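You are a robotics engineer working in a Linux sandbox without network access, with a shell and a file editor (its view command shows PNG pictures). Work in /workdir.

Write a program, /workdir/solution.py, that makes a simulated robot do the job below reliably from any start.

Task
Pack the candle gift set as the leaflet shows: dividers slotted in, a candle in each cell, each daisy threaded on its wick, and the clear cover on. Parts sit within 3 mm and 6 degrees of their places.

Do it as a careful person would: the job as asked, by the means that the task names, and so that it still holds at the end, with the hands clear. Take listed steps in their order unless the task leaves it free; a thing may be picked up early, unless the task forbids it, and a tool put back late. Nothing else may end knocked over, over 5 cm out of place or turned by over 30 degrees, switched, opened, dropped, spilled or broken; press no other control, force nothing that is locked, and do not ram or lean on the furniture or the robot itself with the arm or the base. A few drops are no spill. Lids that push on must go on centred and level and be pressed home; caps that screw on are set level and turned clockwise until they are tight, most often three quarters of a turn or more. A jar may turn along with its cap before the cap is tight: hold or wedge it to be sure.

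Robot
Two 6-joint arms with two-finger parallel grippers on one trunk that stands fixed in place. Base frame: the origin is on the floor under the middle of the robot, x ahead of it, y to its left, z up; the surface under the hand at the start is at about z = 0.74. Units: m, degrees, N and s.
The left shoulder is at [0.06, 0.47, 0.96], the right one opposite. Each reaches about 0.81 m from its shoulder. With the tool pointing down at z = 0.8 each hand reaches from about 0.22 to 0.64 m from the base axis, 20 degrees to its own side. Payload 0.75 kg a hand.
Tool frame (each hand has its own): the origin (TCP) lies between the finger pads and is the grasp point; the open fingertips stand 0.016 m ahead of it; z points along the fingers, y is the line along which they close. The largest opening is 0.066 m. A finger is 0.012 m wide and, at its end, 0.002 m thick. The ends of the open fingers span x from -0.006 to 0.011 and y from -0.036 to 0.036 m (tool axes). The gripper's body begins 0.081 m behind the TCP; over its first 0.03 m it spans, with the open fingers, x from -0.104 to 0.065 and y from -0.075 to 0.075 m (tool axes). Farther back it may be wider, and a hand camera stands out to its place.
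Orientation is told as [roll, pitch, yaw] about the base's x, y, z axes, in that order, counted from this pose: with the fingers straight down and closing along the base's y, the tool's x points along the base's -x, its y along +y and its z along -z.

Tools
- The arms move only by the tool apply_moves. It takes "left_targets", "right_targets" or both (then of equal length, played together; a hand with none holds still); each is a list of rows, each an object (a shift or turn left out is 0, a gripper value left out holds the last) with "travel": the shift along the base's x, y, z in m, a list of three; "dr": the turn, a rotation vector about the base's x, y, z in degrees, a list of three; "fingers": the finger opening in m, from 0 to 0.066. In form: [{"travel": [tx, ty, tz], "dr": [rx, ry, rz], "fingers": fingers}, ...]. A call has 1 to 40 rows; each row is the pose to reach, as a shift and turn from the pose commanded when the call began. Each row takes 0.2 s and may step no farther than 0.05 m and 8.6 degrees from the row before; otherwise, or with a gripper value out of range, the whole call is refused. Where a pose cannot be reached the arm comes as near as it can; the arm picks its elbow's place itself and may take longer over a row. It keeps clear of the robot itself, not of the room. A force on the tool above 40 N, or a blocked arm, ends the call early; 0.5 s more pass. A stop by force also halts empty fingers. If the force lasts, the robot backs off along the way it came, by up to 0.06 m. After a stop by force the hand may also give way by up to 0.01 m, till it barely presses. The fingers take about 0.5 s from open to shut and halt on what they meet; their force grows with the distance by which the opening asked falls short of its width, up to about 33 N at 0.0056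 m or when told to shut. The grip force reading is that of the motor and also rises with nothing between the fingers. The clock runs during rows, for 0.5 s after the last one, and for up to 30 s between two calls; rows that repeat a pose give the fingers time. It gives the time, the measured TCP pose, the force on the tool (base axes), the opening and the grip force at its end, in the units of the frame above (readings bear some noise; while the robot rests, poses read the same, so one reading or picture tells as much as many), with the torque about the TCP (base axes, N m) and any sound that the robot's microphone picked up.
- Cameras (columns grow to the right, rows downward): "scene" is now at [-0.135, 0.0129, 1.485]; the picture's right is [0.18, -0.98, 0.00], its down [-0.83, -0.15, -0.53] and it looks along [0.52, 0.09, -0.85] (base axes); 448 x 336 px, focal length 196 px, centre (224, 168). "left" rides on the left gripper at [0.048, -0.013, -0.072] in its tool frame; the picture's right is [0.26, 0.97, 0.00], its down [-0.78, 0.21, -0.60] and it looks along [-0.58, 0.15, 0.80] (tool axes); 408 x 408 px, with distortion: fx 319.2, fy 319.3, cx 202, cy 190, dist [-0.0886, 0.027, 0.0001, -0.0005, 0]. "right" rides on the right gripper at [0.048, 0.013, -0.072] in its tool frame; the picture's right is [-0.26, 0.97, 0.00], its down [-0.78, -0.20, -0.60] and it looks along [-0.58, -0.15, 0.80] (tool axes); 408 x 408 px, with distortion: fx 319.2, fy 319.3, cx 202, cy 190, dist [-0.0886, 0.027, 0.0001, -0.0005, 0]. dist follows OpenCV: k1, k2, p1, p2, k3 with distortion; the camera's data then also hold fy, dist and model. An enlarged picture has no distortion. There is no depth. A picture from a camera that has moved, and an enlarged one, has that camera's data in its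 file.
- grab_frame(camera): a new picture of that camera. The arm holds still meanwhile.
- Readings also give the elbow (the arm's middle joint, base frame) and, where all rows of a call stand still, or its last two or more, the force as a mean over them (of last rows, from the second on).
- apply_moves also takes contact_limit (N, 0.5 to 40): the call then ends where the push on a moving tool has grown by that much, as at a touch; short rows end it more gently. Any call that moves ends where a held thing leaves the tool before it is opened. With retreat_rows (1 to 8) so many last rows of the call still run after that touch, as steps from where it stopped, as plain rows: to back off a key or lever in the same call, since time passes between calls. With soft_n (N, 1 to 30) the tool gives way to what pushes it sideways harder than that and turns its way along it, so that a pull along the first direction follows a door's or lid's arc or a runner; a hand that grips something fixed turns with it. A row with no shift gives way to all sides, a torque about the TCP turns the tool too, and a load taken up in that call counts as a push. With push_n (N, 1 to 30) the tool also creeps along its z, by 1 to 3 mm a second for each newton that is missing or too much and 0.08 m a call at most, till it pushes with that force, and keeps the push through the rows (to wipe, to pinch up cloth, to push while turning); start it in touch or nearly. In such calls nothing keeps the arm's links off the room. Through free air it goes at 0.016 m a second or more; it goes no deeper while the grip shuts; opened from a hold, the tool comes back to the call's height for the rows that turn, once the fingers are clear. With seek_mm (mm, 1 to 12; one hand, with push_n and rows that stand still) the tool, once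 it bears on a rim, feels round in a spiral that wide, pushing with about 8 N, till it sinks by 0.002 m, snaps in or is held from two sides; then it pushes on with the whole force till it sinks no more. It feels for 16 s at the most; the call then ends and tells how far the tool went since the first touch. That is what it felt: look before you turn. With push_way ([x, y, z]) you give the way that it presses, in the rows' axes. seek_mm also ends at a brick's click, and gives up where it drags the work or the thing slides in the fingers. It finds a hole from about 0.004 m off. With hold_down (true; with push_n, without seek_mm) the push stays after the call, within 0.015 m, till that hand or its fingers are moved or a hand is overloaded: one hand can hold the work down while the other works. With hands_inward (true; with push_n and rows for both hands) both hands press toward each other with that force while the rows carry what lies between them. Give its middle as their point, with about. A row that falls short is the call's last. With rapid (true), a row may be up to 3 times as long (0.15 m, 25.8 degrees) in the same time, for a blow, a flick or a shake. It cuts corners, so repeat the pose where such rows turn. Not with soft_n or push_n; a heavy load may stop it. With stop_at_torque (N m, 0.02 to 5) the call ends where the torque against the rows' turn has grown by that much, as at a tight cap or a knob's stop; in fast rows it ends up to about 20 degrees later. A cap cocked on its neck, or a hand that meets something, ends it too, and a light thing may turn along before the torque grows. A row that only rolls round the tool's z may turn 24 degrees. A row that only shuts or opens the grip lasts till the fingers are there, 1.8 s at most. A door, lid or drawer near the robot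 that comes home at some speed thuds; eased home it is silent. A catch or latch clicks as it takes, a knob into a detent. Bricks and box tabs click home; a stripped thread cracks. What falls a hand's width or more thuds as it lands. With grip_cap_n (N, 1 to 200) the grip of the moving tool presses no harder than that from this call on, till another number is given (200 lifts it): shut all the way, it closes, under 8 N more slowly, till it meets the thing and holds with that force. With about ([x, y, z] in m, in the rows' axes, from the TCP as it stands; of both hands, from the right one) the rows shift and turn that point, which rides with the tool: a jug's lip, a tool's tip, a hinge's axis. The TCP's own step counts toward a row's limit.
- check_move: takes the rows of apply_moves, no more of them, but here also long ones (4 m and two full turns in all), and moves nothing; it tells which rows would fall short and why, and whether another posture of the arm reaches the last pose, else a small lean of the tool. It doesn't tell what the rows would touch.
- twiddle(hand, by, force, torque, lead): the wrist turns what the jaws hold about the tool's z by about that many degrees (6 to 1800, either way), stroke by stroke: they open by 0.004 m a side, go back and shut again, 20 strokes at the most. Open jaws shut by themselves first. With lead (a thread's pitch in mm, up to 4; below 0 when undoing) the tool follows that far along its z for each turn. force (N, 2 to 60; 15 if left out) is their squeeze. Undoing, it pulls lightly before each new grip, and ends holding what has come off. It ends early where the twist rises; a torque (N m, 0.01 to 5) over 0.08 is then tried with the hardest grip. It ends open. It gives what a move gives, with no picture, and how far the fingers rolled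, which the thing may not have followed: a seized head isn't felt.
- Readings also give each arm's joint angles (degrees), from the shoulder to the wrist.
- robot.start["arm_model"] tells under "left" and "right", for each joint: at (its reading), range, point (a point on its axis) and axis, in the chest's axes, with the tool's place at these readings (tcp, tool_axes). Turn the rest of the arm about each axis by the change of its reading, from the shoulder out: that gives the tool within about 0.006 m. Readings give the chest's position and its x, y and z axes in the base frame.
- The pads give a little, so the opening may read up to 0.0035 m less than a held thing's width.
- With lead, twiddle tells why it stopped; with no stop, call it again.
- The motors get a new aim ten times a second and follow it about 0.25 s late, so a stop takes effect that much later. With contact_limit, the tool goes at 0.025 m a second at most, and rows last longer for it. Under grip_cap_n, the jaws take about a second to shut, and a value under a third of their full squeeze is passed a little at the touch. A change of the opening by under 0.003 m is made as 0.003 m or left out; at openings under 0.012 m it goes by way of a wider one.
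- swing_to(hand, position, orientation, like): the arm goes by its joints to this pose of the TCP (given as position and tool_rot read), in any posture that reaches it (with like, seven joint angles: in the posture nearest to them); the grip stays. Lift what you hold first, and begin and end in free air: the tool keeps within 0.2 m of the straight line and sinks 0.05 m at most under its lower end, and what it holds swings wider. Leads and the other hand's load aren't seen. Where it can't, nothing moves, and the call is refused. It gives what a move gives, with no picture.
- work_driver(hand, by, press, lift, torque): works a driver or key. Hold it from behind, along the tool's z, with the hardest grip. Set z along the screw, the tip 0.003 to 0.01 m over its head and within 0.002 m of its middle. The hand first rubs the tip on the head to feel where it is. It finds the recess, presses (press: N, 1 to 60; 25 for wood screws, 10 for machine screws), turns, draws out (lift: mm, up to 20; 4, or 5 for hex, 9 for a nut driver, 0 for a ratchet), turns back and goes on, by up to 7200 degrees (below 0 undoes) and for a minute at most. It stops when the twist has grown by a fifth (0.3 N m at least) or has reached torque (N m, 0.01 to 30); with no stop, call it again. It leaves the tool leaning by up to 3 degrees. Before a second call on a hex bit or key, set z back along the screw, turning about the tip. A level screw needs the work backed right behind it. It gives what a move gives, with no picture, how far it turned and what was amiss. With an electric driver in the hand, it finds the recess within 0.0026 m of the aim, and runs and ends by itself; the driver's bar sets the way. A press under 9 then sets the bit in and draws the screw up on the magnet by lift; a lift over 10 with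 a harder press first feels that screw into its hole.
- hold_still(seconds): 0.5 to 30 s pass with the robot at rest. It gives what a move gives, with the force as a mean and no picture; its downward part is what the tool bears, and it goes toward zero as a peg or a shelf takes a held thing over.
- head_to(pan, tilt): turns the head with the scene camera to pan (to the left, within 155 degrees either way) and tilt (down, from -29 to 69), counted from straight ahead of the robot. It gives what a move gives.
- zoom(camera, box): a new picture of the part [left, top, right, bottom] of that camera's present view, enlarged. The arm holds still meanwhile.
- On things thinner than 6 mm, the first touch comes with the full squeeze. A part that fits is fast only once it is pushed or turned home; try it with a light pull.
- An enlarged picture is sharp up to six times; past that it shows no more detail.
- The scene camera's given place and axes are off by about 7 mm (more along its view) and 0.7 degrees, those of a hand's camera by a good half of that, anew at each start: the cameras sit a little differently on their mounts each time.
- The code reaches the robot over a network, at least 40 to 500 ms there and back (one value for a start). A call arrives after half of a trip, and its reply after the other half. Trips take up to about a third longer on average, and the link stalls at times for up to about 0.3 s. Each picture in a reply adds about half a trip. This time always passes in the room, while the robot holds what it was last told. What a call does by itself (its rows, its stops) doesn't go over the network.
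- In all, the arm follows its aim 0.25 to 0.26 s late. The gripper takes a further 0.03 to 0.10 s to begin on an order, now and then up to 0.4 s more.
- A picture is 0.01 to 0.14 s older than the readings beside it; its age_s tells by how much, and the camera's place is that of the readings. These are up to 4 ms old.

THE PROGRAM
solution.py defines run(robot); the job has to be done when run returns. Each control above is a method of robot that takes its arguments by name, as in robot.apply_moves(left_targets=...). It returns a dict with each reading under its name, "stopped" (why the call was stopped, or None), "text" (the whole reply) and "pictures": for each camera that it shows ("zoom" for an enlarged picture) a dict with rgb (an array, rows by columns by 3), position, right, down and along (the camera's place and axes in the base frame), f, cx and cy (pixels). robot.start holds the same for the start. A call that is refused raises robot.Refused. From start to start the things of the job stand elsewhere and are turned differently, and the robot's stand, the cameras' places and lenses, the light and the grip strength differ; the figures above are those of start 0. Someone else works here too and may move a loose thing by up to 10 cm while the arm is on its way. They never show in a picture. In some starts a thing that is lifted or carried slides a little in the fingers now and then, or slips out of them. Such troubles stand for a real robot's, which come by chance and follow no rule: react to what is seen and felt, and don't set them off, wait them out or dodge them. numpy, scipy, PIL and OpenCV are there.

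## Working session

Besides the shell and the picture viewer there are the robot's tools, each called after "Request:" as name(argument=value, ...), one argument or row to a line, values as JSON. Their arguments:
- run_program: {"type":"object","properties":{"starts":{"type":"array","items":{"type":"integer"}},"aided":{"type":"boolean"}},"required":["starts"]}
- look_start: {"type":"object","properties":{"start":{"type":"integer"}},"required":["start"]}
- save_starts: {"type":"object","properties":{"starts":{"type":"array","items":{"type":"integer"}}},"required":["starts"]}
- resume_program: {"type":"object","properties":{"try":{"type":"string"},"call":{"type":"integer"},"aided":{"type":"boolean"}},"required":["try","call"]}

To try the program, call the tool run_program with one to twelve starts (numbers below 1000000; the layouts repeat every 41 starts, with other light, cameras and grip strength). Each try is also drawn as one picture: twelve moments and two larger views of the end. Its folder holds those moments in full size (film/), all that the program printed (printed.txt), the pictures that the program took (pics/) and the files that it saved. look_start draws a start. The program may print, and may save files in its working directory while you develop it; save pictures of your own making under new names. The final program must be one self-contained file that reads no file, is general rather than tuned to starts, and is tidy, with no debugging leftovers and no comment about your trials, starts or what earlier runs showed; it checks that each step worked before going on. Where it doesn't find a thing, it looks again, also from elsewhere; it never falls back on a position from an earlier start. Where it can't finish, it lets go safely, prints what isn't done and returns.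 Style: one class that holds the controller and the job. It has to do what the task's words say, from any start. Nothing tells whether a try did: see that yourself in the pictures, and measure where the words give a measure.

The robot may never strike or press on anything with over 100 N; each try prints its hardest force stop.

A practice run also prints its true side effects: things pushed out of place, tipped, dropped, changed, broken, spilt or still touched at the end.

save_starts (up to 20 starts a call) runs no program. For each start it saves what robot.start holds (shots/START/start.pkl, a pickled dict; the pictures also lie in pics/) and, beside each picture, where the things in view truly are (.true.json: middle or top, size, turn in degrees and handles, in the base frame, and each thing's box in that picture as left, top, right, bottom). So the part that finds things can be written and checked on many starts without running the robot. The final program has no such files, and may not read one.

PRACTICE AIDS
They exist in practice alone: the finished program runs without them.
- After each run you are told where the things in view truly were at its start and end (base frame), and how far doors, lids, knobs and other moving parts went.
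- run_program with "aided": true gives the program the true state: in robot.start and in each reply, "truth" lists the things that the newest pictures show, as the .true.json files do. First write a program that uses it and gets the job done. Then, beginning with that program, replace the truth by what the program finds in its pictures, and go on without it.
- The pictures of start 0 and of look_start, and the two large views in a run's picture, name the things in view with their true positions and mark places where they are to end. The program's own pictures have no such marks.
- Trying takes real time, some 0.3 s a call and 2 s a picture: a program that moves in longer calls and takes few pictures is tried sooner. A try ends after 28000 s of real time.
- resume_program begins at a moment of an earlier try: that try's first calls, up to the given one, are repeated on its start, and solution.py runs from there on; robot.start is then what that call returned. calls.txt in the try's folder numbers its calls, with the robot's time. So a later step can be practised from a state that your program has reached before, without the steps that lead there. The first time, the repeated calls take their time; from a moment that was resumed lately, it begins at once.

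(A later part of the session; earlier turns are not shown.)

```bash
cd /workdir; cat src/f_find.py src/e_motion.py
```

```text
    # ------------------------------------------------------------------------ finding things

    def ground(self, points):
        """The height of the tray's floor, the board or the table; it slopes where a thing rests on the board's edge."""
        beyond = np.maximum(np.abs(carry(inv(self.board), points)[..., :2] + (0.06, 0)) - (0.159, 0.399), 0)
        within = (np.abs(carry(inv(self.tray), points)[..., :2]) < (PITCH, 2 * PITCH)).all(-1)
        return np.interp(norm(beyond, axis=-1), (0, 0.0125), (BOARD, TABLE)) + FLOOR * within

    def slope(self, point):
        rise = np.subtract(*(self.ground(point + way * np.eye(3)) for way in (0.001, -0.001))) / 0.002
        return turn(np.degrees(np.arctan(np.cross(rise, UP))))

    def packed(self, thing):
        return any(goal.thing is thing for goal in self.goals)

    def lacking(self, kind, colour=None):
        """How many things of a kind, or of a kind and colour, are not accounted for."""
        wanted, known = ([each for each in group if each.kind == kind and colour in (None, each.colour)]
                         for group in (self.goals, self.things))
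        return len(wanted) - len(known)

    def masked(self, view):
        """The view without what the things hide; slotted dividers count as tray, and the cover is clear."""
        view = copied(view)
        for thing in self.things:
            if not (thing.colour == "card" and self.packed(thing)):
                for solid in ribbon_prisms() if thing.kind == "cover" else [KINDS[thing.kind].cloud]:
                    hide_points(view, carry(thing.pose, solid.reshape(-1, 3)))
        return view

    def model(self, thing, packed=False):
        return screened(model_of(thing.kind, thing.colour, packed), fitted_tray(self.slots()), self.tray)

    def locate(self, views, thing, doubt, least=0.45, shown=0.2, packed=False):
        """Find a resting thing within about `doubt` of where it was thought to be.

        A share `least` of its edges that nothing hides has to agree, and a share `shown` of all.
        """
        kind, model = KINDS[thing.kind], self.model(thing, packed)
        middle, tilt = carry(thing.pose, kind.middle), 0.2
        if thing.kind == "cover":
            tilt = 2.5
        elif not packed and (tilt_of(thing.pose) > 3 or np.ptp(self.ground(middle + circle(0.005, 0, ROUND))) > 0):
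            tilt = 1500 * doubt
        spread = leeway(thing.pose, kind.middle, (doubt, doubt, doubt * 0.8 if tilt > 1 else 0.0008),
                        (tilt, tilt, 300 * doubt + tilt), 20 * (thing.kind == "candle"))
        found = find(views, model, thing.pose, spread, min(doubt, 0.004))
        for view in views: self.trace("locate", view, model, thing.pose, found, thing.kind, thing.colour, view is not views[0])
        if found.share < least or found.count <= shown * len(model(views[0], found.pose)[0]):
            return False
        thing.pose = found.pose
        return True

    def watch(self, arm):
        """Views of an arm's work from the head and from the resting hand, each set right by the tray."""
        middle, views = carry(self.tray, 0.04 * UP), []
        for view in self.overlook(middle, 0.17), self.look(self.other(arm), (middle + arm.tool[:3, 3]) / 2, 0.13):
            hide_arms(view)
            for doubt in (0.01, 0.002):
                found = find([self.masked(view)], self.tray_edges(), self.tray, doubt * np.repeat((1, 70), 3), doubt / 2 + 0.002)
                view.pose = self.tray @ inv(found.pose) @ view.pose
            self.trace("watch", view, found.share)
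            views += [view] * (found.share > 0.5)
        return views

    def locate_held(self, arm, views):
        """Find how the held thing sits in the fingers, even if it has slid in them."""
        thing = arm.held
        start, pivot = thing.pose, carry(inv(thing.in_hand), (0.002, 0, 0.01))
        model, fits = self.model(thing), []
        for doubt in (0.0015, 0.005):
            spread = leeway(start, pivot, (doubt, 0.0003, doubt), (200 * doubt, 1200 * doubt, 200 * doubt),
                            10 * (thing.kind == "candle"), arm.tool[:3, :3])
            fits.append(find(views, model, start, spread, 0.002 + 0.2 * doubt))
        found = fits[1] if fits[1].share > fits[0].share + 0.08 else fits[0]
        for view in views: self.trace("held" + "w" * (found is fits[1]), view, model, start, found, thing.kind, thing.colour, view is not views[0])
        if found.share > 0.4:
            thing.pose, thing.in_hand = found.pose, inv(arm.tool) @ found.pose
        return found.share > 0.4

    def slots(self):
        return tuple(k for k, goal in enumerate(self.goals[:4]) if goal.thing)

    def tray_edges(self):
        return tray_model(self.slots())

    def locate_tray(self, view, doubt=0.002):
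        """Find the tray, and move what is packed along with it."""
        start = level(*self.tray[:2, 3], BOARD, heading(self.tray[:, 0]))
        pivot = np.clip(carry(inv(start), view.pose[:3, 3] + 0.12 * view.pose[:3, 2]), -0.1, 0.1) * (doubt < 0.01)
        spread = leeway(start, pivot, (doubt, doubt, 0.0008), (0.2, 0.2, 300 * doubt))
        view = self.masked(view) if doubt < 0.01 else view
        found = find([view], self.tray_edges(), start, spread, max(doubt / 4, 0.003))
        self.trace("tray", view, self.tray_edges(), start, found)
        if found.share < 0.45 or found.count < 25:
            return False
        for thing in filter(self.packed, self.things):
            thing.pose = found.pose @ inv(self.tray) @ thing.pose
        self.tray = found.pose
        return True

    def sweep_table(self, views, kind, models, rests, step):
        """Spots on the table, the view that shows each one best, and how well a thing matches in each resting pose."""
        grid = lattice(np.arange(-0.28, 0.2, step), np.arange(-0.62, 0.62, step), 0)
        spots = carry(self.board, grid[(grid[:, 0] < 0.15) | (np.abs(grid[:, 1]) > 0.28)])
        spots[:, 2] = self.ground(spots)
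        middles = spots + carry(rests[0], KINDS[kind].middle)[2] * UP
        owners = np.argmin([off_centre(view, middles) for view in views], axis=0)
        scores, fallen = np.zeros((len(rests), len(spots))), tilt_of(rests[0]) > 10
        for k, view in enumerate(map(self.masked, views)):
            if fallen:
                hide_edges(view, box_model(board_boxes(()), TABLE_TOP), self.board)
                hide_edges(view, self.tray_edges(), self.tray)
            busy = cv2.GaussianBlur(norm(view.grain, axis=2) * view.free, (0, 0), 0.015 / pixel_size(view, self.board[:3, 3]))
            own = (owners == k) & (sample(busy, project(view, middles)) > (0.22 if fallen else 0.1))
            for model, (r, rest) in product(models, enumerate(rests)) if own.any() else ():
                centre = spots[own].mean(0)
                scores[r, own] = np.maximum(scores[r, own], sweep(view, model, shifted(rest, centre), spots[own] - centre, step / 2))
        return spots, owners, scores

    def search(self, views, kind, colours, rests, step, match, least):
        """Add the missing things of a kind that the views show in one of some resting poses."""
        spots, owners, scores = self.sweep_table(views, kind, [model_of(kind, colour) for colour in colours], rests, step)
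        misses = 0
        while misses < 15 and scores.max() > match and self.lacking(kind):
            r, k = np.unravel_index(scores.argmax(), scores.shape)
            view, place = self.masked(views[owners[k]]), shifted(rests[r], spots[k])
            thing = Bag(kind=kind, colour=colours[0], pose=place)
            if kind == "daisy":
                thing.pose, thing.colour = pose(spots[k], self.slope(spots[k])), colour_seen(view, kind, place)
            self.trace("try", kind, scores.max().round(2), grid_of(self.board, spots[k]), tilt_of(place))
            taken = self.locate([view], thing, step, least, 0.75 * least)
            if taken and kind != "cover":
                thing.colour = colour_seen(view, kind, thing.pose)
            if taken and self.lacking(kind, thing.colour):
                self.things.append(thing)
            alike = taken | (np.array(rests)[:, :3, 2] @ place[:3, 2] > 0.9)
            scores[np.ix_(alike, norm(spots - spots[k], axis=1) < (0.02 if taken else 3 * step))] = 0
            misses += not taken

    def search_all(self, views):
        views = [copied(view) for view in views]
        for view in views:
            hide_points(view, carry(self.board, LEAFLET[LEAFLET[:, 2] > 0.03]))
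        for entry in SEARCHES:
            if self.lacking(entry[0]):
                self.search(views, *entry)

    def find_tray(self):
        """Find the tray from the head, with the arms out of the way."""
        for arm in self.arms:
            self.park(arm)
        if not self.locate_tray(self.overlook(self.tray[:3, 3], 0.2), 0.003):
            self.locate_tray(self.overlook(self.tray[:3, 3], 0.32), 0.05)
            if not self.locate_tray(self.overlook(self.tray[:3, 3], 0.2), 0.003):
                raise RuntimeError("the tray was not found")

    def survey(self):
        """Look over the table from the head, and list anew what isn't packed."""
        self.find_tray()
        cards = [Bag(kind=goal.kind, colour="card", pose=self.board @ stand) for goal, stand in zip(self.goals, STANDS)]
        cards += [thing for thing in self.things if thing.colour == "card" and not self.packed(thing)]
        self.things = list(filter(self.packed, self.things))
        views = [self.overlook(middle, 0.2) for middle in carry(self.board, lattice((-0.14, 0.04), spaced(0.435, 0.3), 0.02))]
        for card in cards:
            view = min(views, key=lambda view: off_centre(view, card.pose[:3, 3]))
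            if self.lacking(card.kind) and self.locate([self.masked(view)], card, 0.003, 0.55, 0.35):
                self.things.append(card)
        self.search_all(views)
        self.trace("surveyed")


# ---------------------------------------------------------------------------- the job

class CandlePacker:
    """Controls the two arms and the cameras, and packs the set with them."""

    def __init__(self, robot):
        self.robot = robot
        self.left, self.right = self.arms = [make_arm(robot.start, hand) for hand in ("left", "right")]
        for arm in self.arms:
            self.read(arm, robot.start)
        self.head, self.head_error = None, np.eye(4)
        self.board = self.tray = None
        self.things, self.goals = [], list_goals()

    # ------------------------------------------------------------------------ moving

    def read(self, arm, reply):
        arm.joints = np.array(reply[arm.hand + "_joint angles"])[JOINTS]
        arm.opening = reply[arm.hand + "_opening"]
        self.note(arm, read_pose(reply, arm.hand))

    def note(self, arm, reading):
        joints = inverse(arm, reading, arm.joints)
        arm.joints = arm.joints if joints is None else joints
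        arm.tool = true_tool(arm, arm.joints)
        if arm.held:
            arm.held.pose = arm.tool @ arm.held.in_hand

    def send(self, arm, commands, fingers=None, **options):
        """Play commanded poses, and tell whether the arm got through them."""
        poses = [arm.command]
        for command in commands:
            step = step_between(poses[-1], command)
            parts = int(max(norm(step[:3]) / 0.048, norm(step[3:]) / 8.3)) + 1
            poses += [stepped(poses[-1], step * (k + 1) / parts) for k in range(parts)]
        grip = {} if fingers is None else {"fingers": float(fingers)}
        for first in range(1, len(poses), 40):
            part = np.array(poses[first:first + 40])
            turns = Rotation.from_matrix(part[:, :3, :3] @ arm.command[:3, :3].T).as_rotvec(degrees=True)
            rows = [dict(travel=shift.tolist(), dr=spin.tolist(), **grip)
                    for shift, spin in zip(part[:, :3, 3] - arm.command[:3, 3], turns)]
            reply = self.robot.apply_moves(**{arm.hand + "_targets": rows}, **options)
            self.read(arm, reply)
            arm.command = part[-1]
            if reply["stopped"]:
                arm.command = forward(arm, arm.joints)[0]
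                return False
        return True

    def follow(self, arm, legs, pace=0.045, fingers=None):
        """Run through lists of postures, easing into each one's end and leading the soft joints."""
        commands = []
        for leg in legs:
            tools = [forward(arm, joints)[0] for joints in leg]
            steps = np.array([step_between(a, b) for a, b in zip(tools, tools[1:])])
            effort = np.r_[0, np.cumsum(np.maximum(norm(steps[:, :3], axis=1) / pace, norm(steps[:, 3:], axis=1) / 8))]
            speeds = np.r_[0.35, np.ones(max(int(effort[-1]), 1)), 0.5, 0.15]
            share = np.r_[0, np.cumsum(speeds)] / speeds.sum()
            postures = np.stack([np.interp(share * effort[-1], effort, column) for column in leg.T], 1)
            ways = np.tanh(np.diff(postures, axis=0) / np.diff(share)[:, None] / 0.08)
            commands += [forward(arm, q + motor_lead(arm, q, way))[0] for q, way in zip(postures[1:], ways)]
        return self.send(arm, commands, fingers)

    def straight(self, arm, tool, pace=0.02, fingers=None):
        leg = line(arm, arm.joints, tool)
        return leg is not None and self.follow(arm, [leg], pace, fingers)

    def approach(self, arm, tool, point, tolerance):
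        """Come down to a pose so that a point of the tool arrives within a tolerance of its place.

        The joints stick in small moves, so a miss is mended by a new run-up that is aimed off by part of it.
        """
        out = unit((tool[:3, 3] - arm.shoulder) * (1, 1, 0))
        across, aim, miss = np.cross(UP, out), shifted(tool, 0.0006 * (out + UP)), np.ones(3)
        for lap in range(8):
            if lap and abs(miss @ across) < tolerance:
                goal, run_up = shifted(aim, (arm.tool - aim)[:3, 3] @ across * across), 0.016 * UP
            else:
                goal, run_up = aim, 0.016 * UP + 0.003 * across
            high = line(arm, arm.joints, shifted(goal, run_up))
            low = None if high is None else line(arm, high[-1], goal)
            if low is None or not self.follow(arm, [high, low], 0.02):
                return False
            miss = carry(tool, point) - carry(arm.tool, point)
            self.trace("miss", np.array([out, across, UP]) @ miss, tool[:3, :3] @ step_between(tool, arm.tool)[3:])
            if max(abs(miss @ out), abs(miss @ across)) < tolerance * (1 + 0.1 * lap):
                return True
            aim = shifted(aim, miss / (1.5 + lap))
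        return False

    def sink(self, arm, depth, pace=0.006):
        """Go on straight down from an approach, with the first joint's motor left slack."""
        wrists = [carry(tool, (0, 0, -WRIST)) - arm.shoulder for tool in (arm.command, forward(arm, arm.joints)[0])]
        across = unit(np.cross(UP, wrists[1]))
        start = shifted(arm.command, -(wrists[0] @ across) * across)
        return self.send(arm, [shifted(start, -fall * UP) for fall in np.linspace(0, depth, int(depth / pace) + 2)[1:]])

    def grip(self, arm, opening, **options):
        self.send(arm, [arm.command] * 2, opening, **options)

    def swing_aside(self, arm):
        """The first move, by which the commanded pose becomes known."""
        arm.command = self.rest_pose(arm)
        angles = Rotation.from_matrix(arm.command[:3, :3] @ DOWN).as_euler("xyz", degrees=True)
        self.read(arm, self.robot.swing_to(hand=arm.hand, position=arm.command[:3, 3].tolist(),
                                           orientation=angles.tolist()))

    def rest_pose(self, arm):
        """Out of the way, with the hand's camera looking across the board."""
        return pose((0.33, arm.shoulder[1], 1.1), turn((0, 0, -74 * np.sign(arm.shoulder[1]))) @ DOWN)

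    def other(self, arm):
        return self.right if arm is self.left else self.left

    def obstacles(self, *spared):
        loose = [thing for thing in self.things if not any(thing is other for other in spared)]
        return np.vstack([carry(self.board, STAND_POINTS), carry(self.board, LEAFLET), carry(self.tray, TRAY_POINTS)]
                         + [carry(thing.pose, KINDS[thing.kind].cloud) for thing in loose])

    def travel(self, arm, tool, fingers=None):
        """Go to a pose through free air, passing as high as the things on the way demand."""
        points, opening = self.obstacles(arm.held), max(arm.opening, fingers or 0)
        goal, routes = joints_for(arm, tool), []
        for height in np.arange(min(arm.tool[2, 3], tool[2, 3]), 1.12, 0.02) if goal is not None else ():
            rise, fall = (line(arm, joints, raised(arm, end, height)) for joints, end in ((arm.joints, arm.tool), (goal, tool)))
            if rise is None or fall is None:
                continue
            cross = np.linspace(rise[-1], fall[-1], int(np.abs(rise[-1] - fall[-1]).max() / 2) + 2)
            room = min(clearance(true_tool(arm, joints), opening, points, arm.held) for joints in cross)
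            routes.append((room, [leg for leg in (rise, cross, fall[::-1]) if np.ptp(leg, axis=0).max() > 0.5]))
            if room > 0.018:
                break
        if not routes:
            return False
        return self.follow(arm, max(routes, key=lambda route: route[0])[1] or [np.array([arm.joints, goal])], fingers=fingers)

    def park(self, arm):
        if norm((arm.tool - self.rest_pose(arm))[:3, 3]) > 0.05:
            self.travel(arm, self.rest_pose(arm))

    # ------------------------------------------------------------------------ looking

    def picture(self, camera, view, middle, radius):
        """The camera's whole picture, or the part of its view within a radius of a point."""
        size = np.array(view.free.shape[::-1], float)
        scale = np.clip(2 * radius / pixel_size(view, middle) / size[0], 1 / 6, 1) if radius else 1
        if scale > 0.85:
            return self.robot.grab_frame(camera=camera)["pictures"][camera]
        corner = np.clip(project(view, middle) - scale * size / 2, 0, (1 - scale) * size)
        return self.robot.zoom(camera=camera, box=np.r_[corner, corner + scale * size].tolist())["pictures"]["zoom"]

    def look(self, arm, middle=None, radius=None):
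        arm.lens.pose = arm.tool @ arm.mount
        picture = self.picture(arm.hand, arm.lens, middle, radius)
        self.note(arm, camera_pose(picture) @ inv(arm.stated_mount))
        view = make_view(picture, arm.tool @ arm.mount)
        hide_fingers(view, arm.tool, arm.opening)
        return view

    def overlook(self, middle=None, radius=None):
        picture = self.picture("scene", self.head, middle, radius)
        return make_view(picture, self.head_error @ camera_pose(picture))

    def aim(self, arm, middle, axes, distance, room=0.02):
        """A pose with these axes from which the hand's camera sees a point, farther off if need be."""
        points, inward = self.obstacles(arm.held), unit((arm.shoulder - middle) * (1, 1, 0))
        for back, aside in sorted(product(np.arange(0, 0.16, 0.02), repeat=2), key=lambda more: more[0] + 1.5 * more[1]):
            camera = middle - (distance + back) * axes @ unit(np.array([-0.5, 0, 0.87])) + aside * inward
            tool = pose(camera - axes @ arm.mount[:3, 3], axes)
            if (aside < 0.4 * (distance + back) and norm(wrist_of(arm, tool)[0]) < REACH
                    and clearance(tool, WIDE, points) > room and workable(arm, joints_for(arm, tool))):
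                return tool
        return None

    # ------------------------------------------------------------------------ getting ready

    def find_board(self):
        """Find the board with the tray and the dividers on it, and correct the head camera's pose by it."""
        self.robot.head_to(pan=6, tilt=48)
        picture = self.robot.grab_frame(camera="scene")["pictures"]["scene"]
        self.head = make_view(picture, camera_pose(picture))
        middle, shifts = level(0.48, 0.12, BOARD), lattice(spaced(0.15, 0.005), spaced(0.35, 0.005), 0)
        model, spread = box_model(tray_boxes() + board_boxes(range(4)), TABLE_TOP), np.array([0.012] * 3 + [0.8, 0.8, 1.5])
        scores = sweep(self.overlook(middle[:3, 3], 0.6), model, middle, shifts, 0.004, 500)
        for _ in range(4):
            place = shifted(middle, shifts[scores.argmax()])
            scores[norm(shifts - shifts[scores.argmax()], axis=1) < 0.03] = -1
            views = [self.overlook(carry(place, (-0.06, 0, 0)), radius) for radius in (0.45, 0.23)]
            found = fit(views, model, hunt(views[:1], model, place, spread, (0.012, 0.006, 0.003, 0.002)), spread,
                        (0.006, 0.004, 0.003, 0.002), place)
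            self.trace("board", views[0], model, place, found)
            if found.share > 0.5:
                self.board = self.tray = level(*found.pose[:2, 3], BOARD)
                self.head_error = self.board @ inv(found.pose)
                self.head.pose = self.head_error @ self.head.pose
                return
        raise RuntimeError("the work board was not found")

    def learn_camera(self, arm):
        """Find how the hand's camera sits, by the fingers that it sees."""
        view, model = self.look(arm), finger_model(arm.opening)
        view.pose, view.free = arm.stated_mount, np.ones_like(view.free)
        spread = np.array([0.003] * 3 + [0.4] * 3)
        found = fit([view], model, hunt([view], model, np.eye(4), spread, (0.003, 0.0015, 0.0007)), spread,
                    (0.0015, 0.0007, 0.0005), np.eye(4), grain=0)
        if found.share > 0.6:
            arm.mount = inv(found.pose) @ arm.stated_mount
        return found.share > 0.6

    def learn_arm(self, arm):
        """Look at the board from many sides and find how the arm differs from its readings."""
        model, sightings = box_model(tray_boxes() + board_boxes(range(4)), TABLE_TOP), []
        toward = np.sign(arm.shoulder[1])
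        for x, y, swing, lean, roll, distance in STUDIES:
            middle = carry(self.board, (x, y if toward > 0 else -0.13 - 0.5 * y, 0))
            tool = self.aim(arm, middle, leaning(heading(middle - arm.shoulder) + swing * toward, lean, roll * toward), distance, 0.045)
            if tool is None or not self.travel(arm, tool):
                continue
            if not sightings:
                self.learn_camera(arm)
            view = self.look(arm)
            spread = seen_slopes(arm, arm.joints, self.board)[1] @ arm.spread
            spread = np.linalg.cholesky(spread @ spread.T + np.diag(np.square([0.001] * 3 + [0.25] * 3)))
            found = fit([view], model, hunt([view], model, self.board, spread, (0.008, 0.004, 0.002, 0.001, 0.0007)),
                        spread, (0.003, 0.0015, 0.001), self.board)
            if found.share > 0.45:
                sightings.append(Bag(joints=arm.joints, seen=inv(view.pose) @ found.pose, sharpness=found.sharpness))
                calibrate(arm, sightings, self.board)
                arm.tool = true_tool(arm, arm.joints)
            self.trace("study", arm, view, model, found, sightings)
        if len(sightings) < 4:
            raise RuntimeError(f"the {arm.hand} hand's camera could not find the board")
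```

```bash
cd /workdir; cat src/d_room.py; cat dev/base.py dev/full.py dev/go_on.py build.py score.py
```

```text
# ---------------------------------------------------------------------------- room to move

def spaced(half, gap):
    return np.linspace(-half, half, int(2 * half / gap) + 2)


def frame_points(half_x, half_y, heights, gap):
    return np.vstack([lattice((-half_x, half_x), spaced(half_y, gap), heights),
                      lattice(spaced(half_x, gap), (-half_y, half_y), heights)])


def grasps(points, leans, bearing=90):
    """Poses, in a thing's frame, of a tool that has its fingertips at one of some points."""
    return [pose(point - leaning(bearing, lean) @ (0.002 + 0.006 * np.sin(np.radians(lean)), 0, TIP), leaning(bearing, lean))
            for point, lean in product(np.array(points, float), leans)]


ROUND = np.arange(0, 360, 30)
LEANS = (0, 8, 15, 22, 28, 35, -10, -20)
# For each kind of thing: points on its surface; the middle and radius of what is looked at; its grasps and the
# turns that leave it the same; the opening to come with, those that hold it, the one that frees it, and the force;
# the heights above its place at which it is looked at, lined up and let go, and the tolerance of the lining up.
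KINDS = {
    "long divider": Bag(
        cloud=lattice((-0.0015, 0.0015), spaced(0.123, 0.008), (0, CARD)), middle=CARD / 2 * UP, radius=None,
        grasps=grasps([(0, 0.022, 0.022)], LEANS), spins=(0, 180),
        opening=0.02, widths=(0.0007, 0.005), loose=0.012, force=200,
        hover=0.04, gate=0.027, release=0.011, tolerance=0.0005),
    "short divider": Bag(
        cloud=lattice((-0.0015, 0.0015), spaced(0.061, 0.008), (0, CARD)), middle=CARD / 2 * UP, radius=None,
        grasps=grasps([(0, -0.03, 0.022), (0, 0.024, 0.022)], LEANS), spins=(0, 180),
        opening=0.02, widths=(0.0007, 0.005), loose=0.012, force=200,
        hover=0.05, gate=0.037, release=0.014, tolerance=0.0005),
    "candle": Bag(
        cloud=np.vstack([circle(0.013, 0, ROUND[::2]), circle(0.0195, 0.021, ROUND), circle(0.021, 0.04, ROUND),
                         circle(0.0227, 0.055, ROUND), WICK * UP]), middle=0.045 * UP, radius=0.04,
        grasps=grasps([0.038 * UP], LEANS + (45, 60, 75, 90, 110)), spins=range(0, 360, 15),
        opening=0.06, widths=(0.034, 0.048), loose=0.051, force=200,
        hover=0.045, gate=0.007, release=0.0, tolerance=0.001),
    "daisy": Bag(
        cloud=np.vstack([circle(0.013, 0, ROUND), circle(0.0135, 0.007, ROUND), 0.009 * UP]), middle=0.008 * UP,
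        radius=0.022, grasps=grasps([0.001 * UP], LEANS), spins=range(0, 360, 15),
        opening=0.038, widths=(0.02, 0.031), loose=0.032, force=15,
        hover=0.04, gate=0.025, release=0.008, tolerance=0.0005),
    "cover": Bag(
        cloud=np.vstack([frame_points(0.069, 0.131, (0, 0.04, LID), 0.015), lattice(0, spaced(0.038, 0.015), 0.101),
                         lattice(spaced(0.05, 0.025), spaced(0.11, 0.025), LID)]), middle=LID * UP, radius=None,
        grasps=grasps([0.085 * UP], LEANS), spins=(0, 180),
        opening=0.05, widths=(0.014, 0.026), loose=0.032, force=200,
        hover=0.085, gate=0.028, release=-0.003, tolerance=0.001),
}
TRAY_POINTS = frame_points(0.0645, 0.1265, WALL, 0.008)
STAND_POINTS = np.vstack([lattice((low[0], high[0]), (low[1], high[1]), high[2]) for low, high, _ in stand_boxes()])
LEAFLET = carry(pose((0.125, 0, TABLE - BOARD), turn((0, 29, 0))), lattice(0, spaced(0.28, 0.025), 0.15 + spaced(0.15, 0.025)))


def lying(bearing, tilt=80, spin=0):
    """The pose of a candle that has fallen toward a compass bearing, with its middle over the origin."""
    axes = turn((0, 0, bearing)) @ turn((0, tilt, 0)) @ turn((0, 0, spin))
    return pose(0.0123 * np.sin(np.radians(tilt)) * UP - 0.035 * axes[:, 2] * (1, 1, 0), axes)


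# What the table is searched for, in this order: a kind of thing, the colours to try, the poses in which it may
# rest, the step of the search, the match that earns a closer look, and the share of its edges that has to agree.
SEARCHES = [
    ("cover", ["ribbon"], [level(0, 0, 0, yaw) for yaw in range(0, 180, 10)], 0.008, 0.3, 0.4),
    ("candle", ["ivory", "lilac"], [level(0, 0, 0, yaw) for yaw in (0, 30)], 0.0025, 0.18, 0.6),
    ("daisy", ["pink", "orange"], [level(0, 0, 0)], 0.002, 0.3, 0.6),
    ("candle", ["ivory"], [lying(bearing, 80, 3 * bearing) for bearing in range(0, 360, 10)]
     + [lying(bearing, tilt, 3 * bearing) for bearing in range(-40, 50, 10) for tilt in (45, 62)], 0.0025, 0.3, 0.5),
]


def matching(place, thing):
    """A place, turned to lie nearest to a thing in a way that leaves the thing the same."""
    spins = KINDS[thing.kind].spins
    if len(spins) > 2:
        return untwisted(place, thing.pose)
    return max((twisted(place, spin) for spin in spins), key=lambda each: each[:3, 0] @ thing.pose[:3, 0])


def clearance(tool, opening, points, load=None, graze=0.0):
    """The least room round the gripper and the thing that it carries; the fingertips may go `graze` lower."""
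    tips = carry(tool, lattice((-0.003, 0.007), (-opening / 2, opening / 2), TIP))
    body = carry(tool, np.vstack([lattice((-0.105, 0.04), (-0.078, 0.078), -0.076), lattice(0.07, (-0.03, 0.03), -0.064)]))
    gaps = [gripper_gap(carry(inv(tool), points), opening).min(), tips[:, 2].min() + graze - BOARD, body[:, 2].min() - BOARD]
    if load:
        cloud, place = KINDS[load.kind].cloud, tool @ load.in_hand
        local = carry(inv(place), points)
        outside = np.maximum(np.maximum(cloud.min(0) - local, local - cloud.max(0)), 0)
        gaps += [norm(outside, axis=1).min(), carry(place, cloud)[:, 2].min() - BOARD]
    return min(gaps)


def raised(arm, tool, height):
    """The tool lifted to a height, and drawn toward the shoulder as far as its reach demands."""
    tool = shifted(tool, max(height - tool[2, 3], 0) * UP)
    wrist = wrist_of(arm, tool)[0]
    excess = norm(wrist[:2]) - np.sqrt((REACH - 0.006) ** 2 - wrist[2] ** 2)
    return shifted(tool, -max(excess, 0) * unit(wrist * (1, 1, 0)))


def best_pose(arm, tools, opening, points, rise, least=0.0):
    """Of some tool poses, the one with most room and the easiest posture from which the arm can also rise."""
    rated = []
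    for tool in tools:
        wrist, roll = wrist_of(arm, shifted(tool, rise * UP))
        if norm(wrist) < REACH - 0.002:
            aside = abs(unit(np.cross(UP, wrist)) @ tool[:3, 2])
            room = min(clearance(tool, opening, points, graze=0.02), 0.008)
            rated.append(Bag(tool=tool, room=room, merit=room - 1.5e-5 * abs(roll) - 0.004 * aside))
    for option in sorted(rated, key=lambda option: -option.merit):
        if option.room > least and all(workable(arm, joints_for(arm, shifted(option.tool, up * UP))) for up in (0, rise)):
            return option
    return None


MOVES, TRIES = 70, 5    # the most moves of things in all, and the most failures on the way to one place

# The leaflet: the cells from the far right to the near left, with each one's candle and daisy.
CELLS = [(1, -3, "lilac", None), (-1, -3, "ivory", "orange"), (1, -1, "ivory", "pink"), (-1, -1, "ivory", "teal"),
         (1, 1, "ivory", "teal"), (-1, 1, "ivory", "pink"), (1, 3, "ivory", "orange"), (-1, 3, "lilac", None)]


def list_goals():
    """What is to go where in the tray, in the leaflet's order."""
    def goal(kind, colour, place, base=None):
        return Bag(kind=kind, colour=colour, place=place, base=base, thing=None, tries=0)

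    dividers = [goal("short divider" if k else "long divider", "card", slot) for k, slot in enumerate(SLOTS)]
    candles = [goal("candle", wax, level(x * PITCH / 2, y * PITCH / 2, FLOOR)) for x, y, wax, _ in CELLS]
    daisies = [goal("daisy", cell[3], shifted(base.place, WAX * UP), base) for cell, base in zip(CELLS, candles) if cell[3]]
    return dividers + candles + daisies + [goal("cover", "ribbon", level(0, 0, FLOOR))]
import pickle,time
LOG=open('log.txt','w')
def say(*a,**k): print(*a,file=LOG,flush=True)
np.set_printoptions(precision=2,suppress=True,linewidth=220)
MM=np.array([1e3,1e3,1e3,1,1,1])
STATE=None
class Spy:
    def __init__(s,robot):
        s.r=robot;s.start=robot.start;s.Refused=robot.Refused;s.calls=0;s.last=None;s.pic=None;s.truth=robot.start.get('truth');s.t=0
    def __getattr__(s,name):
        f=getattr(s.r,name)
        def call(**k):
            r=f(**k);s.calls+=1;s.last=r;s.t=r.get('time_s',s.t)
            if r.get('pictures'): s.pic=list(r['pictures'].values())[-1]
            if r.get('truth'): s.truth=r['truth']
            if r.get('stopped'): say('   STOP call',s.calls,r['stopped'],'|',[(k,v) for k,v in r.items() if 'opening' in k or 'sound' in k or 'grip' in k])
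            return r
        return call
class Dev(CandlePacker):
    n=0;tag=''
    def __init__(s,robot):
        if STATE:
            import zlib,base64
            s.__dict__.update(pickle.loads(zlib.decompress(base64.b64decode(STATE))));s.robot=Spy(robot);s.robot.calls=s.__dict__.get('call',0)
        else: super().__init__(Spy(robot))
    def checkpoint(s):
        s.call=s.robot.calls
        for v in [s.head]+[a.lens for a in s.arms]: v.rgb=v.tone=v.slopes=v.grain=None;v.free=v.free.astype(np.uint8)
        pickle.dump({k:v for k,v in s.__dict__.items() if k!='robot'},open(f'state{s.call:04d}.pk','wb'))
    def keep(s,view,arm=None):
        d=dict(picture=s.robot.pic,pose=view.pose,free=view.free.astype(bool),truth=s.robot.truth,call=s.robot.calls,board=s.board,tray=s.tray,tag=s.tag)
        if arm: d.update(tool=arm.tool,joints=arm.joints,opening=arm.opening,mount=arm.mount,hand=arm.hand)
        view.name=f'{s.n:03d}';pickle.dump(d,open(f'v{s.n:03d}_{arm.hand if arm else "scene"}{s.tag}.pkl','wb'));s.n+=1;return view
    def look(s,arm,*a,**k): return s.keep(super().look(arm,*a,**k),arm)
    def overlook(s,*a,**k): return s.keep(super().overlook(*a,**k))
    def trace(s,what,*a):
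        if what=='move': s.checkpoint();say('--- c%d t%.0f'%(s.robot.calls,s.robot.t))
        elif what=='surveyed':
            say(' surveyed t%.0f'%s.robot.t,*['%s.%s%s%s'%(t.kind[:2],t.colour[:2],tuple(grid_of(s.board,t.pose[:3,3])[:2].astype(int).tolist()),'T%d'%tilt_of(t.pose) if tilt_of(t.pose)>5 else '') for t in s.things if not s.packed(t)],'lack',s.lacking('candle'),s.lacking('daisy'),s.lacking('cover'))
        elif what=='watch':
            if a[1]<.7: say('  watch',a[0].name,a[1])
        elif what=='study':
            arm,view,model,found,sightings=a
            if VERBOSE>1: say(view.name,arm.hand,step_between(s.board,found.pose)*MM,'share %.2f'%found.share,found.count,np.array([x.strain for x in sightings]).round(),flush=True)
        elif what=='miss': say('     miss',a[0]*1e3,a[1],flush=True)
        elif isinstance(a[0],Bag) and hasattr(a[0],'hand'):
            arm,tool=a;w=arm.hand+'_';l=s.robot.last
            say(f'  c{s.robot.calls} t{s.robot.t:.0f} {arm.hand} {what}',(arm.tool-tool)[:3,3]*1e3,tool[:3,:3]@step_between(tool,arm.tool)[3:],'lean %.0f'%(180-tilt_of(tool)),'open %.1f'%(arm.opening*1e3),l.get(w+'grip_force'),l.get(w+'wrist_force'),flush=True)
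        elif isinstance(a[0],Bag) and hasattr(a[0],'rgb'):
            view,model,start,found=a[:4]
            if not (len(a)>6 and a[6]): say(f'  v{view.name} {what} %.2f'%found.share,found.count,(found.pose-start)[:3,3]*1e3,start[:3,:3]@step_between(start,found.pose)[3:],flush=True)
            s.m=getattr(s,'m',0)+1;pickle.dump(dict(what=what,view=view.name,start=start,found=found.pose,share=found.share,free=np.packbits(view.free>0.5),more=a[4:]),open(f'g{s.m:03d}_v{view.name}_{what}.pkl','wb'));cv2.imwrite(f'f{s.m:03d}_v{view.name}_{what}.jpg',draw(view,model,found.pose),[cv2.IMWRITE_JPEG_QUALITY,92])
        else: say(' ',what,*a,flush=True)
VERBOSE=1
def draw(v,model,T):
    im=(v.rgb*(0.7+0.3*v.free[...,None])).astype(np.uint8)
    p,px,n,ch=usable_edges(v,model,T)
    if len(p):
        off=edge_offsets(v,px,n,ch,max(2,0.0004/pixel_size(v,T[:3,3])))
        for a,o in zip(px,off): cv2.circle(im,(int(a[0]*16),int(a[1]*16)),12,(0,255,0) if abs(o)<max(.7,.00024/pixel_size(v,T[:3,3])) else (255,0,0),-1,cv2.LINE_AA,4)
    return np.ascontiguousarray((im[::-1,::-1] if len(im)==408 else im)[...,::-1])
KIND=lambda n:'candle' if 'candle' in n else 'daisy' if 'daisy' in n else 'cover' if 'cover' in n else n
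def grid_of(board,p): return (carry(inv(board),p)*1e3).round()

def final_truth(s):
    if not s.robot.start.get('truth'): return
    T={}
    for y in (-.07,.07):
        s.overlook(carry(s.tray,(0,y,.04)),.09)
        for t in s.robot.truth or []: T[(t['name'],tuple(t['centre']))]=t
    pickle.dump(list(T.values()),open('final.pk','wb'))
def run(robot):
    s=Dev(robot);t=time.process_time()
    try: s.run()
    except Exception:
        import traceback;say(traceback.format_exc());print(traceback.format_exc()[-600:])
    say('END t%.0f'%s.robot.t);print('t%.0f cpu %.0f'%(s.robot.t,time.process_time()-t),'tries',[g.tries for g in s.goals]);final_truth(s)
def run(robot):
    s=Dev(robot);s.n=s.m=500
    try: s.pack()
    except Exception:
        import traceback;say(traceback.format_exc());print(traceback.format_exc()[-600:])
    for arm in s.arms: s.park(arm)
    say('END t%.0f'%s.robot.t);print('t%.0f'%s.robot.t,'tries',[g.tries for g in s.goals]);final_truth(s)
import sys,glob,pickle,zlib,base64
# build.py [dev files...] [state.pk] -> solution.py
text=''.join(open(f).read() for f in sorted(glob.glob('/workdir/src/*.py')))
for f in sys.argv[1:]:
    if f.endswith('.pk'):
        d=pickle.load(open(f,'rb'))
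        for v in [d['head']]+[a.lens for a in d['arms']]: v.rgb=v.tone=None
        text+='\nSTATE=%r\n'%base64.b64encode(zlib.compress(pickle.dumps(d)))
    else: text+='\n\n'+open(f).read()
open('/workdir/solution.py','w').write(text)
compile(text,'solution.py','exec'); print(len(text.splitlines()),'lines')
import sys,glob,pickle,re,numpy as np
for run in sorted(glob.glob('/workdir/runs/%s*'%sys.argv[1])):
    log=open(run+'/log.txt').read();o=[]
    try: T=pickle.load(open(run+'/final.pk','rb'))
    except Exception: T=[]
    ld=[t for t in T if t['name']=='long divider'];sd=[t for t in T if t['name']=='short divider']
    if len(sd)==3 and ld:
        c=np.mean([t['centre'] for t in sd+ld],0);P=np.array(sorted([t['centre'] for t in sd],key=lambda p:p[1]));a=np.arctan2(P[0,0]-P[2,0],P[2,1]-P[0,1])
        R=np.array([[np.cos(a),-np.sin(a)],[np.sin(a),np.cos(a)]])
        for kind,z in (('candle',.0175),('daisy',.0365)):
            e=[]
            for t in T:
                if kind in t['name']:
                    p=(np.array(t['centre'])-c)[:2]@R;q=np.array([np.sign(p[0])*.031,np.clip(np.round((p[1]-.031)/.062),-2,1)*.062+.031])
                    e.append('%.1f%s'%(1e3*np.linalg.norm(p-q),'!' if abs(t['centre'][2]-c[2]-z)>.002 or t['tilt']>3 else ''))
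            o.append(kind+' '+' '.join(e))
        o+=['cover %s %s t%s'%(((np.array(t['centre'])-c)*1e3).round(1),round((t['yaw']-np.degrees(a)+45)%90-45,1),t['tilt']) for t in T if 'cover' in t['name']]
        o.append('div z%s'%[int(t['centre'][2]*1e3+.5)-771 for t in ld+sd])
    print(run.split('/')[-1],re.findall(r'END t\d+',log),'STOP',log.count('STOP'),'LOST',log.count('LOST'),'FAILED',re.findall(r'FAILED (\w+)',log));print('    ',' | '.join(o))
```

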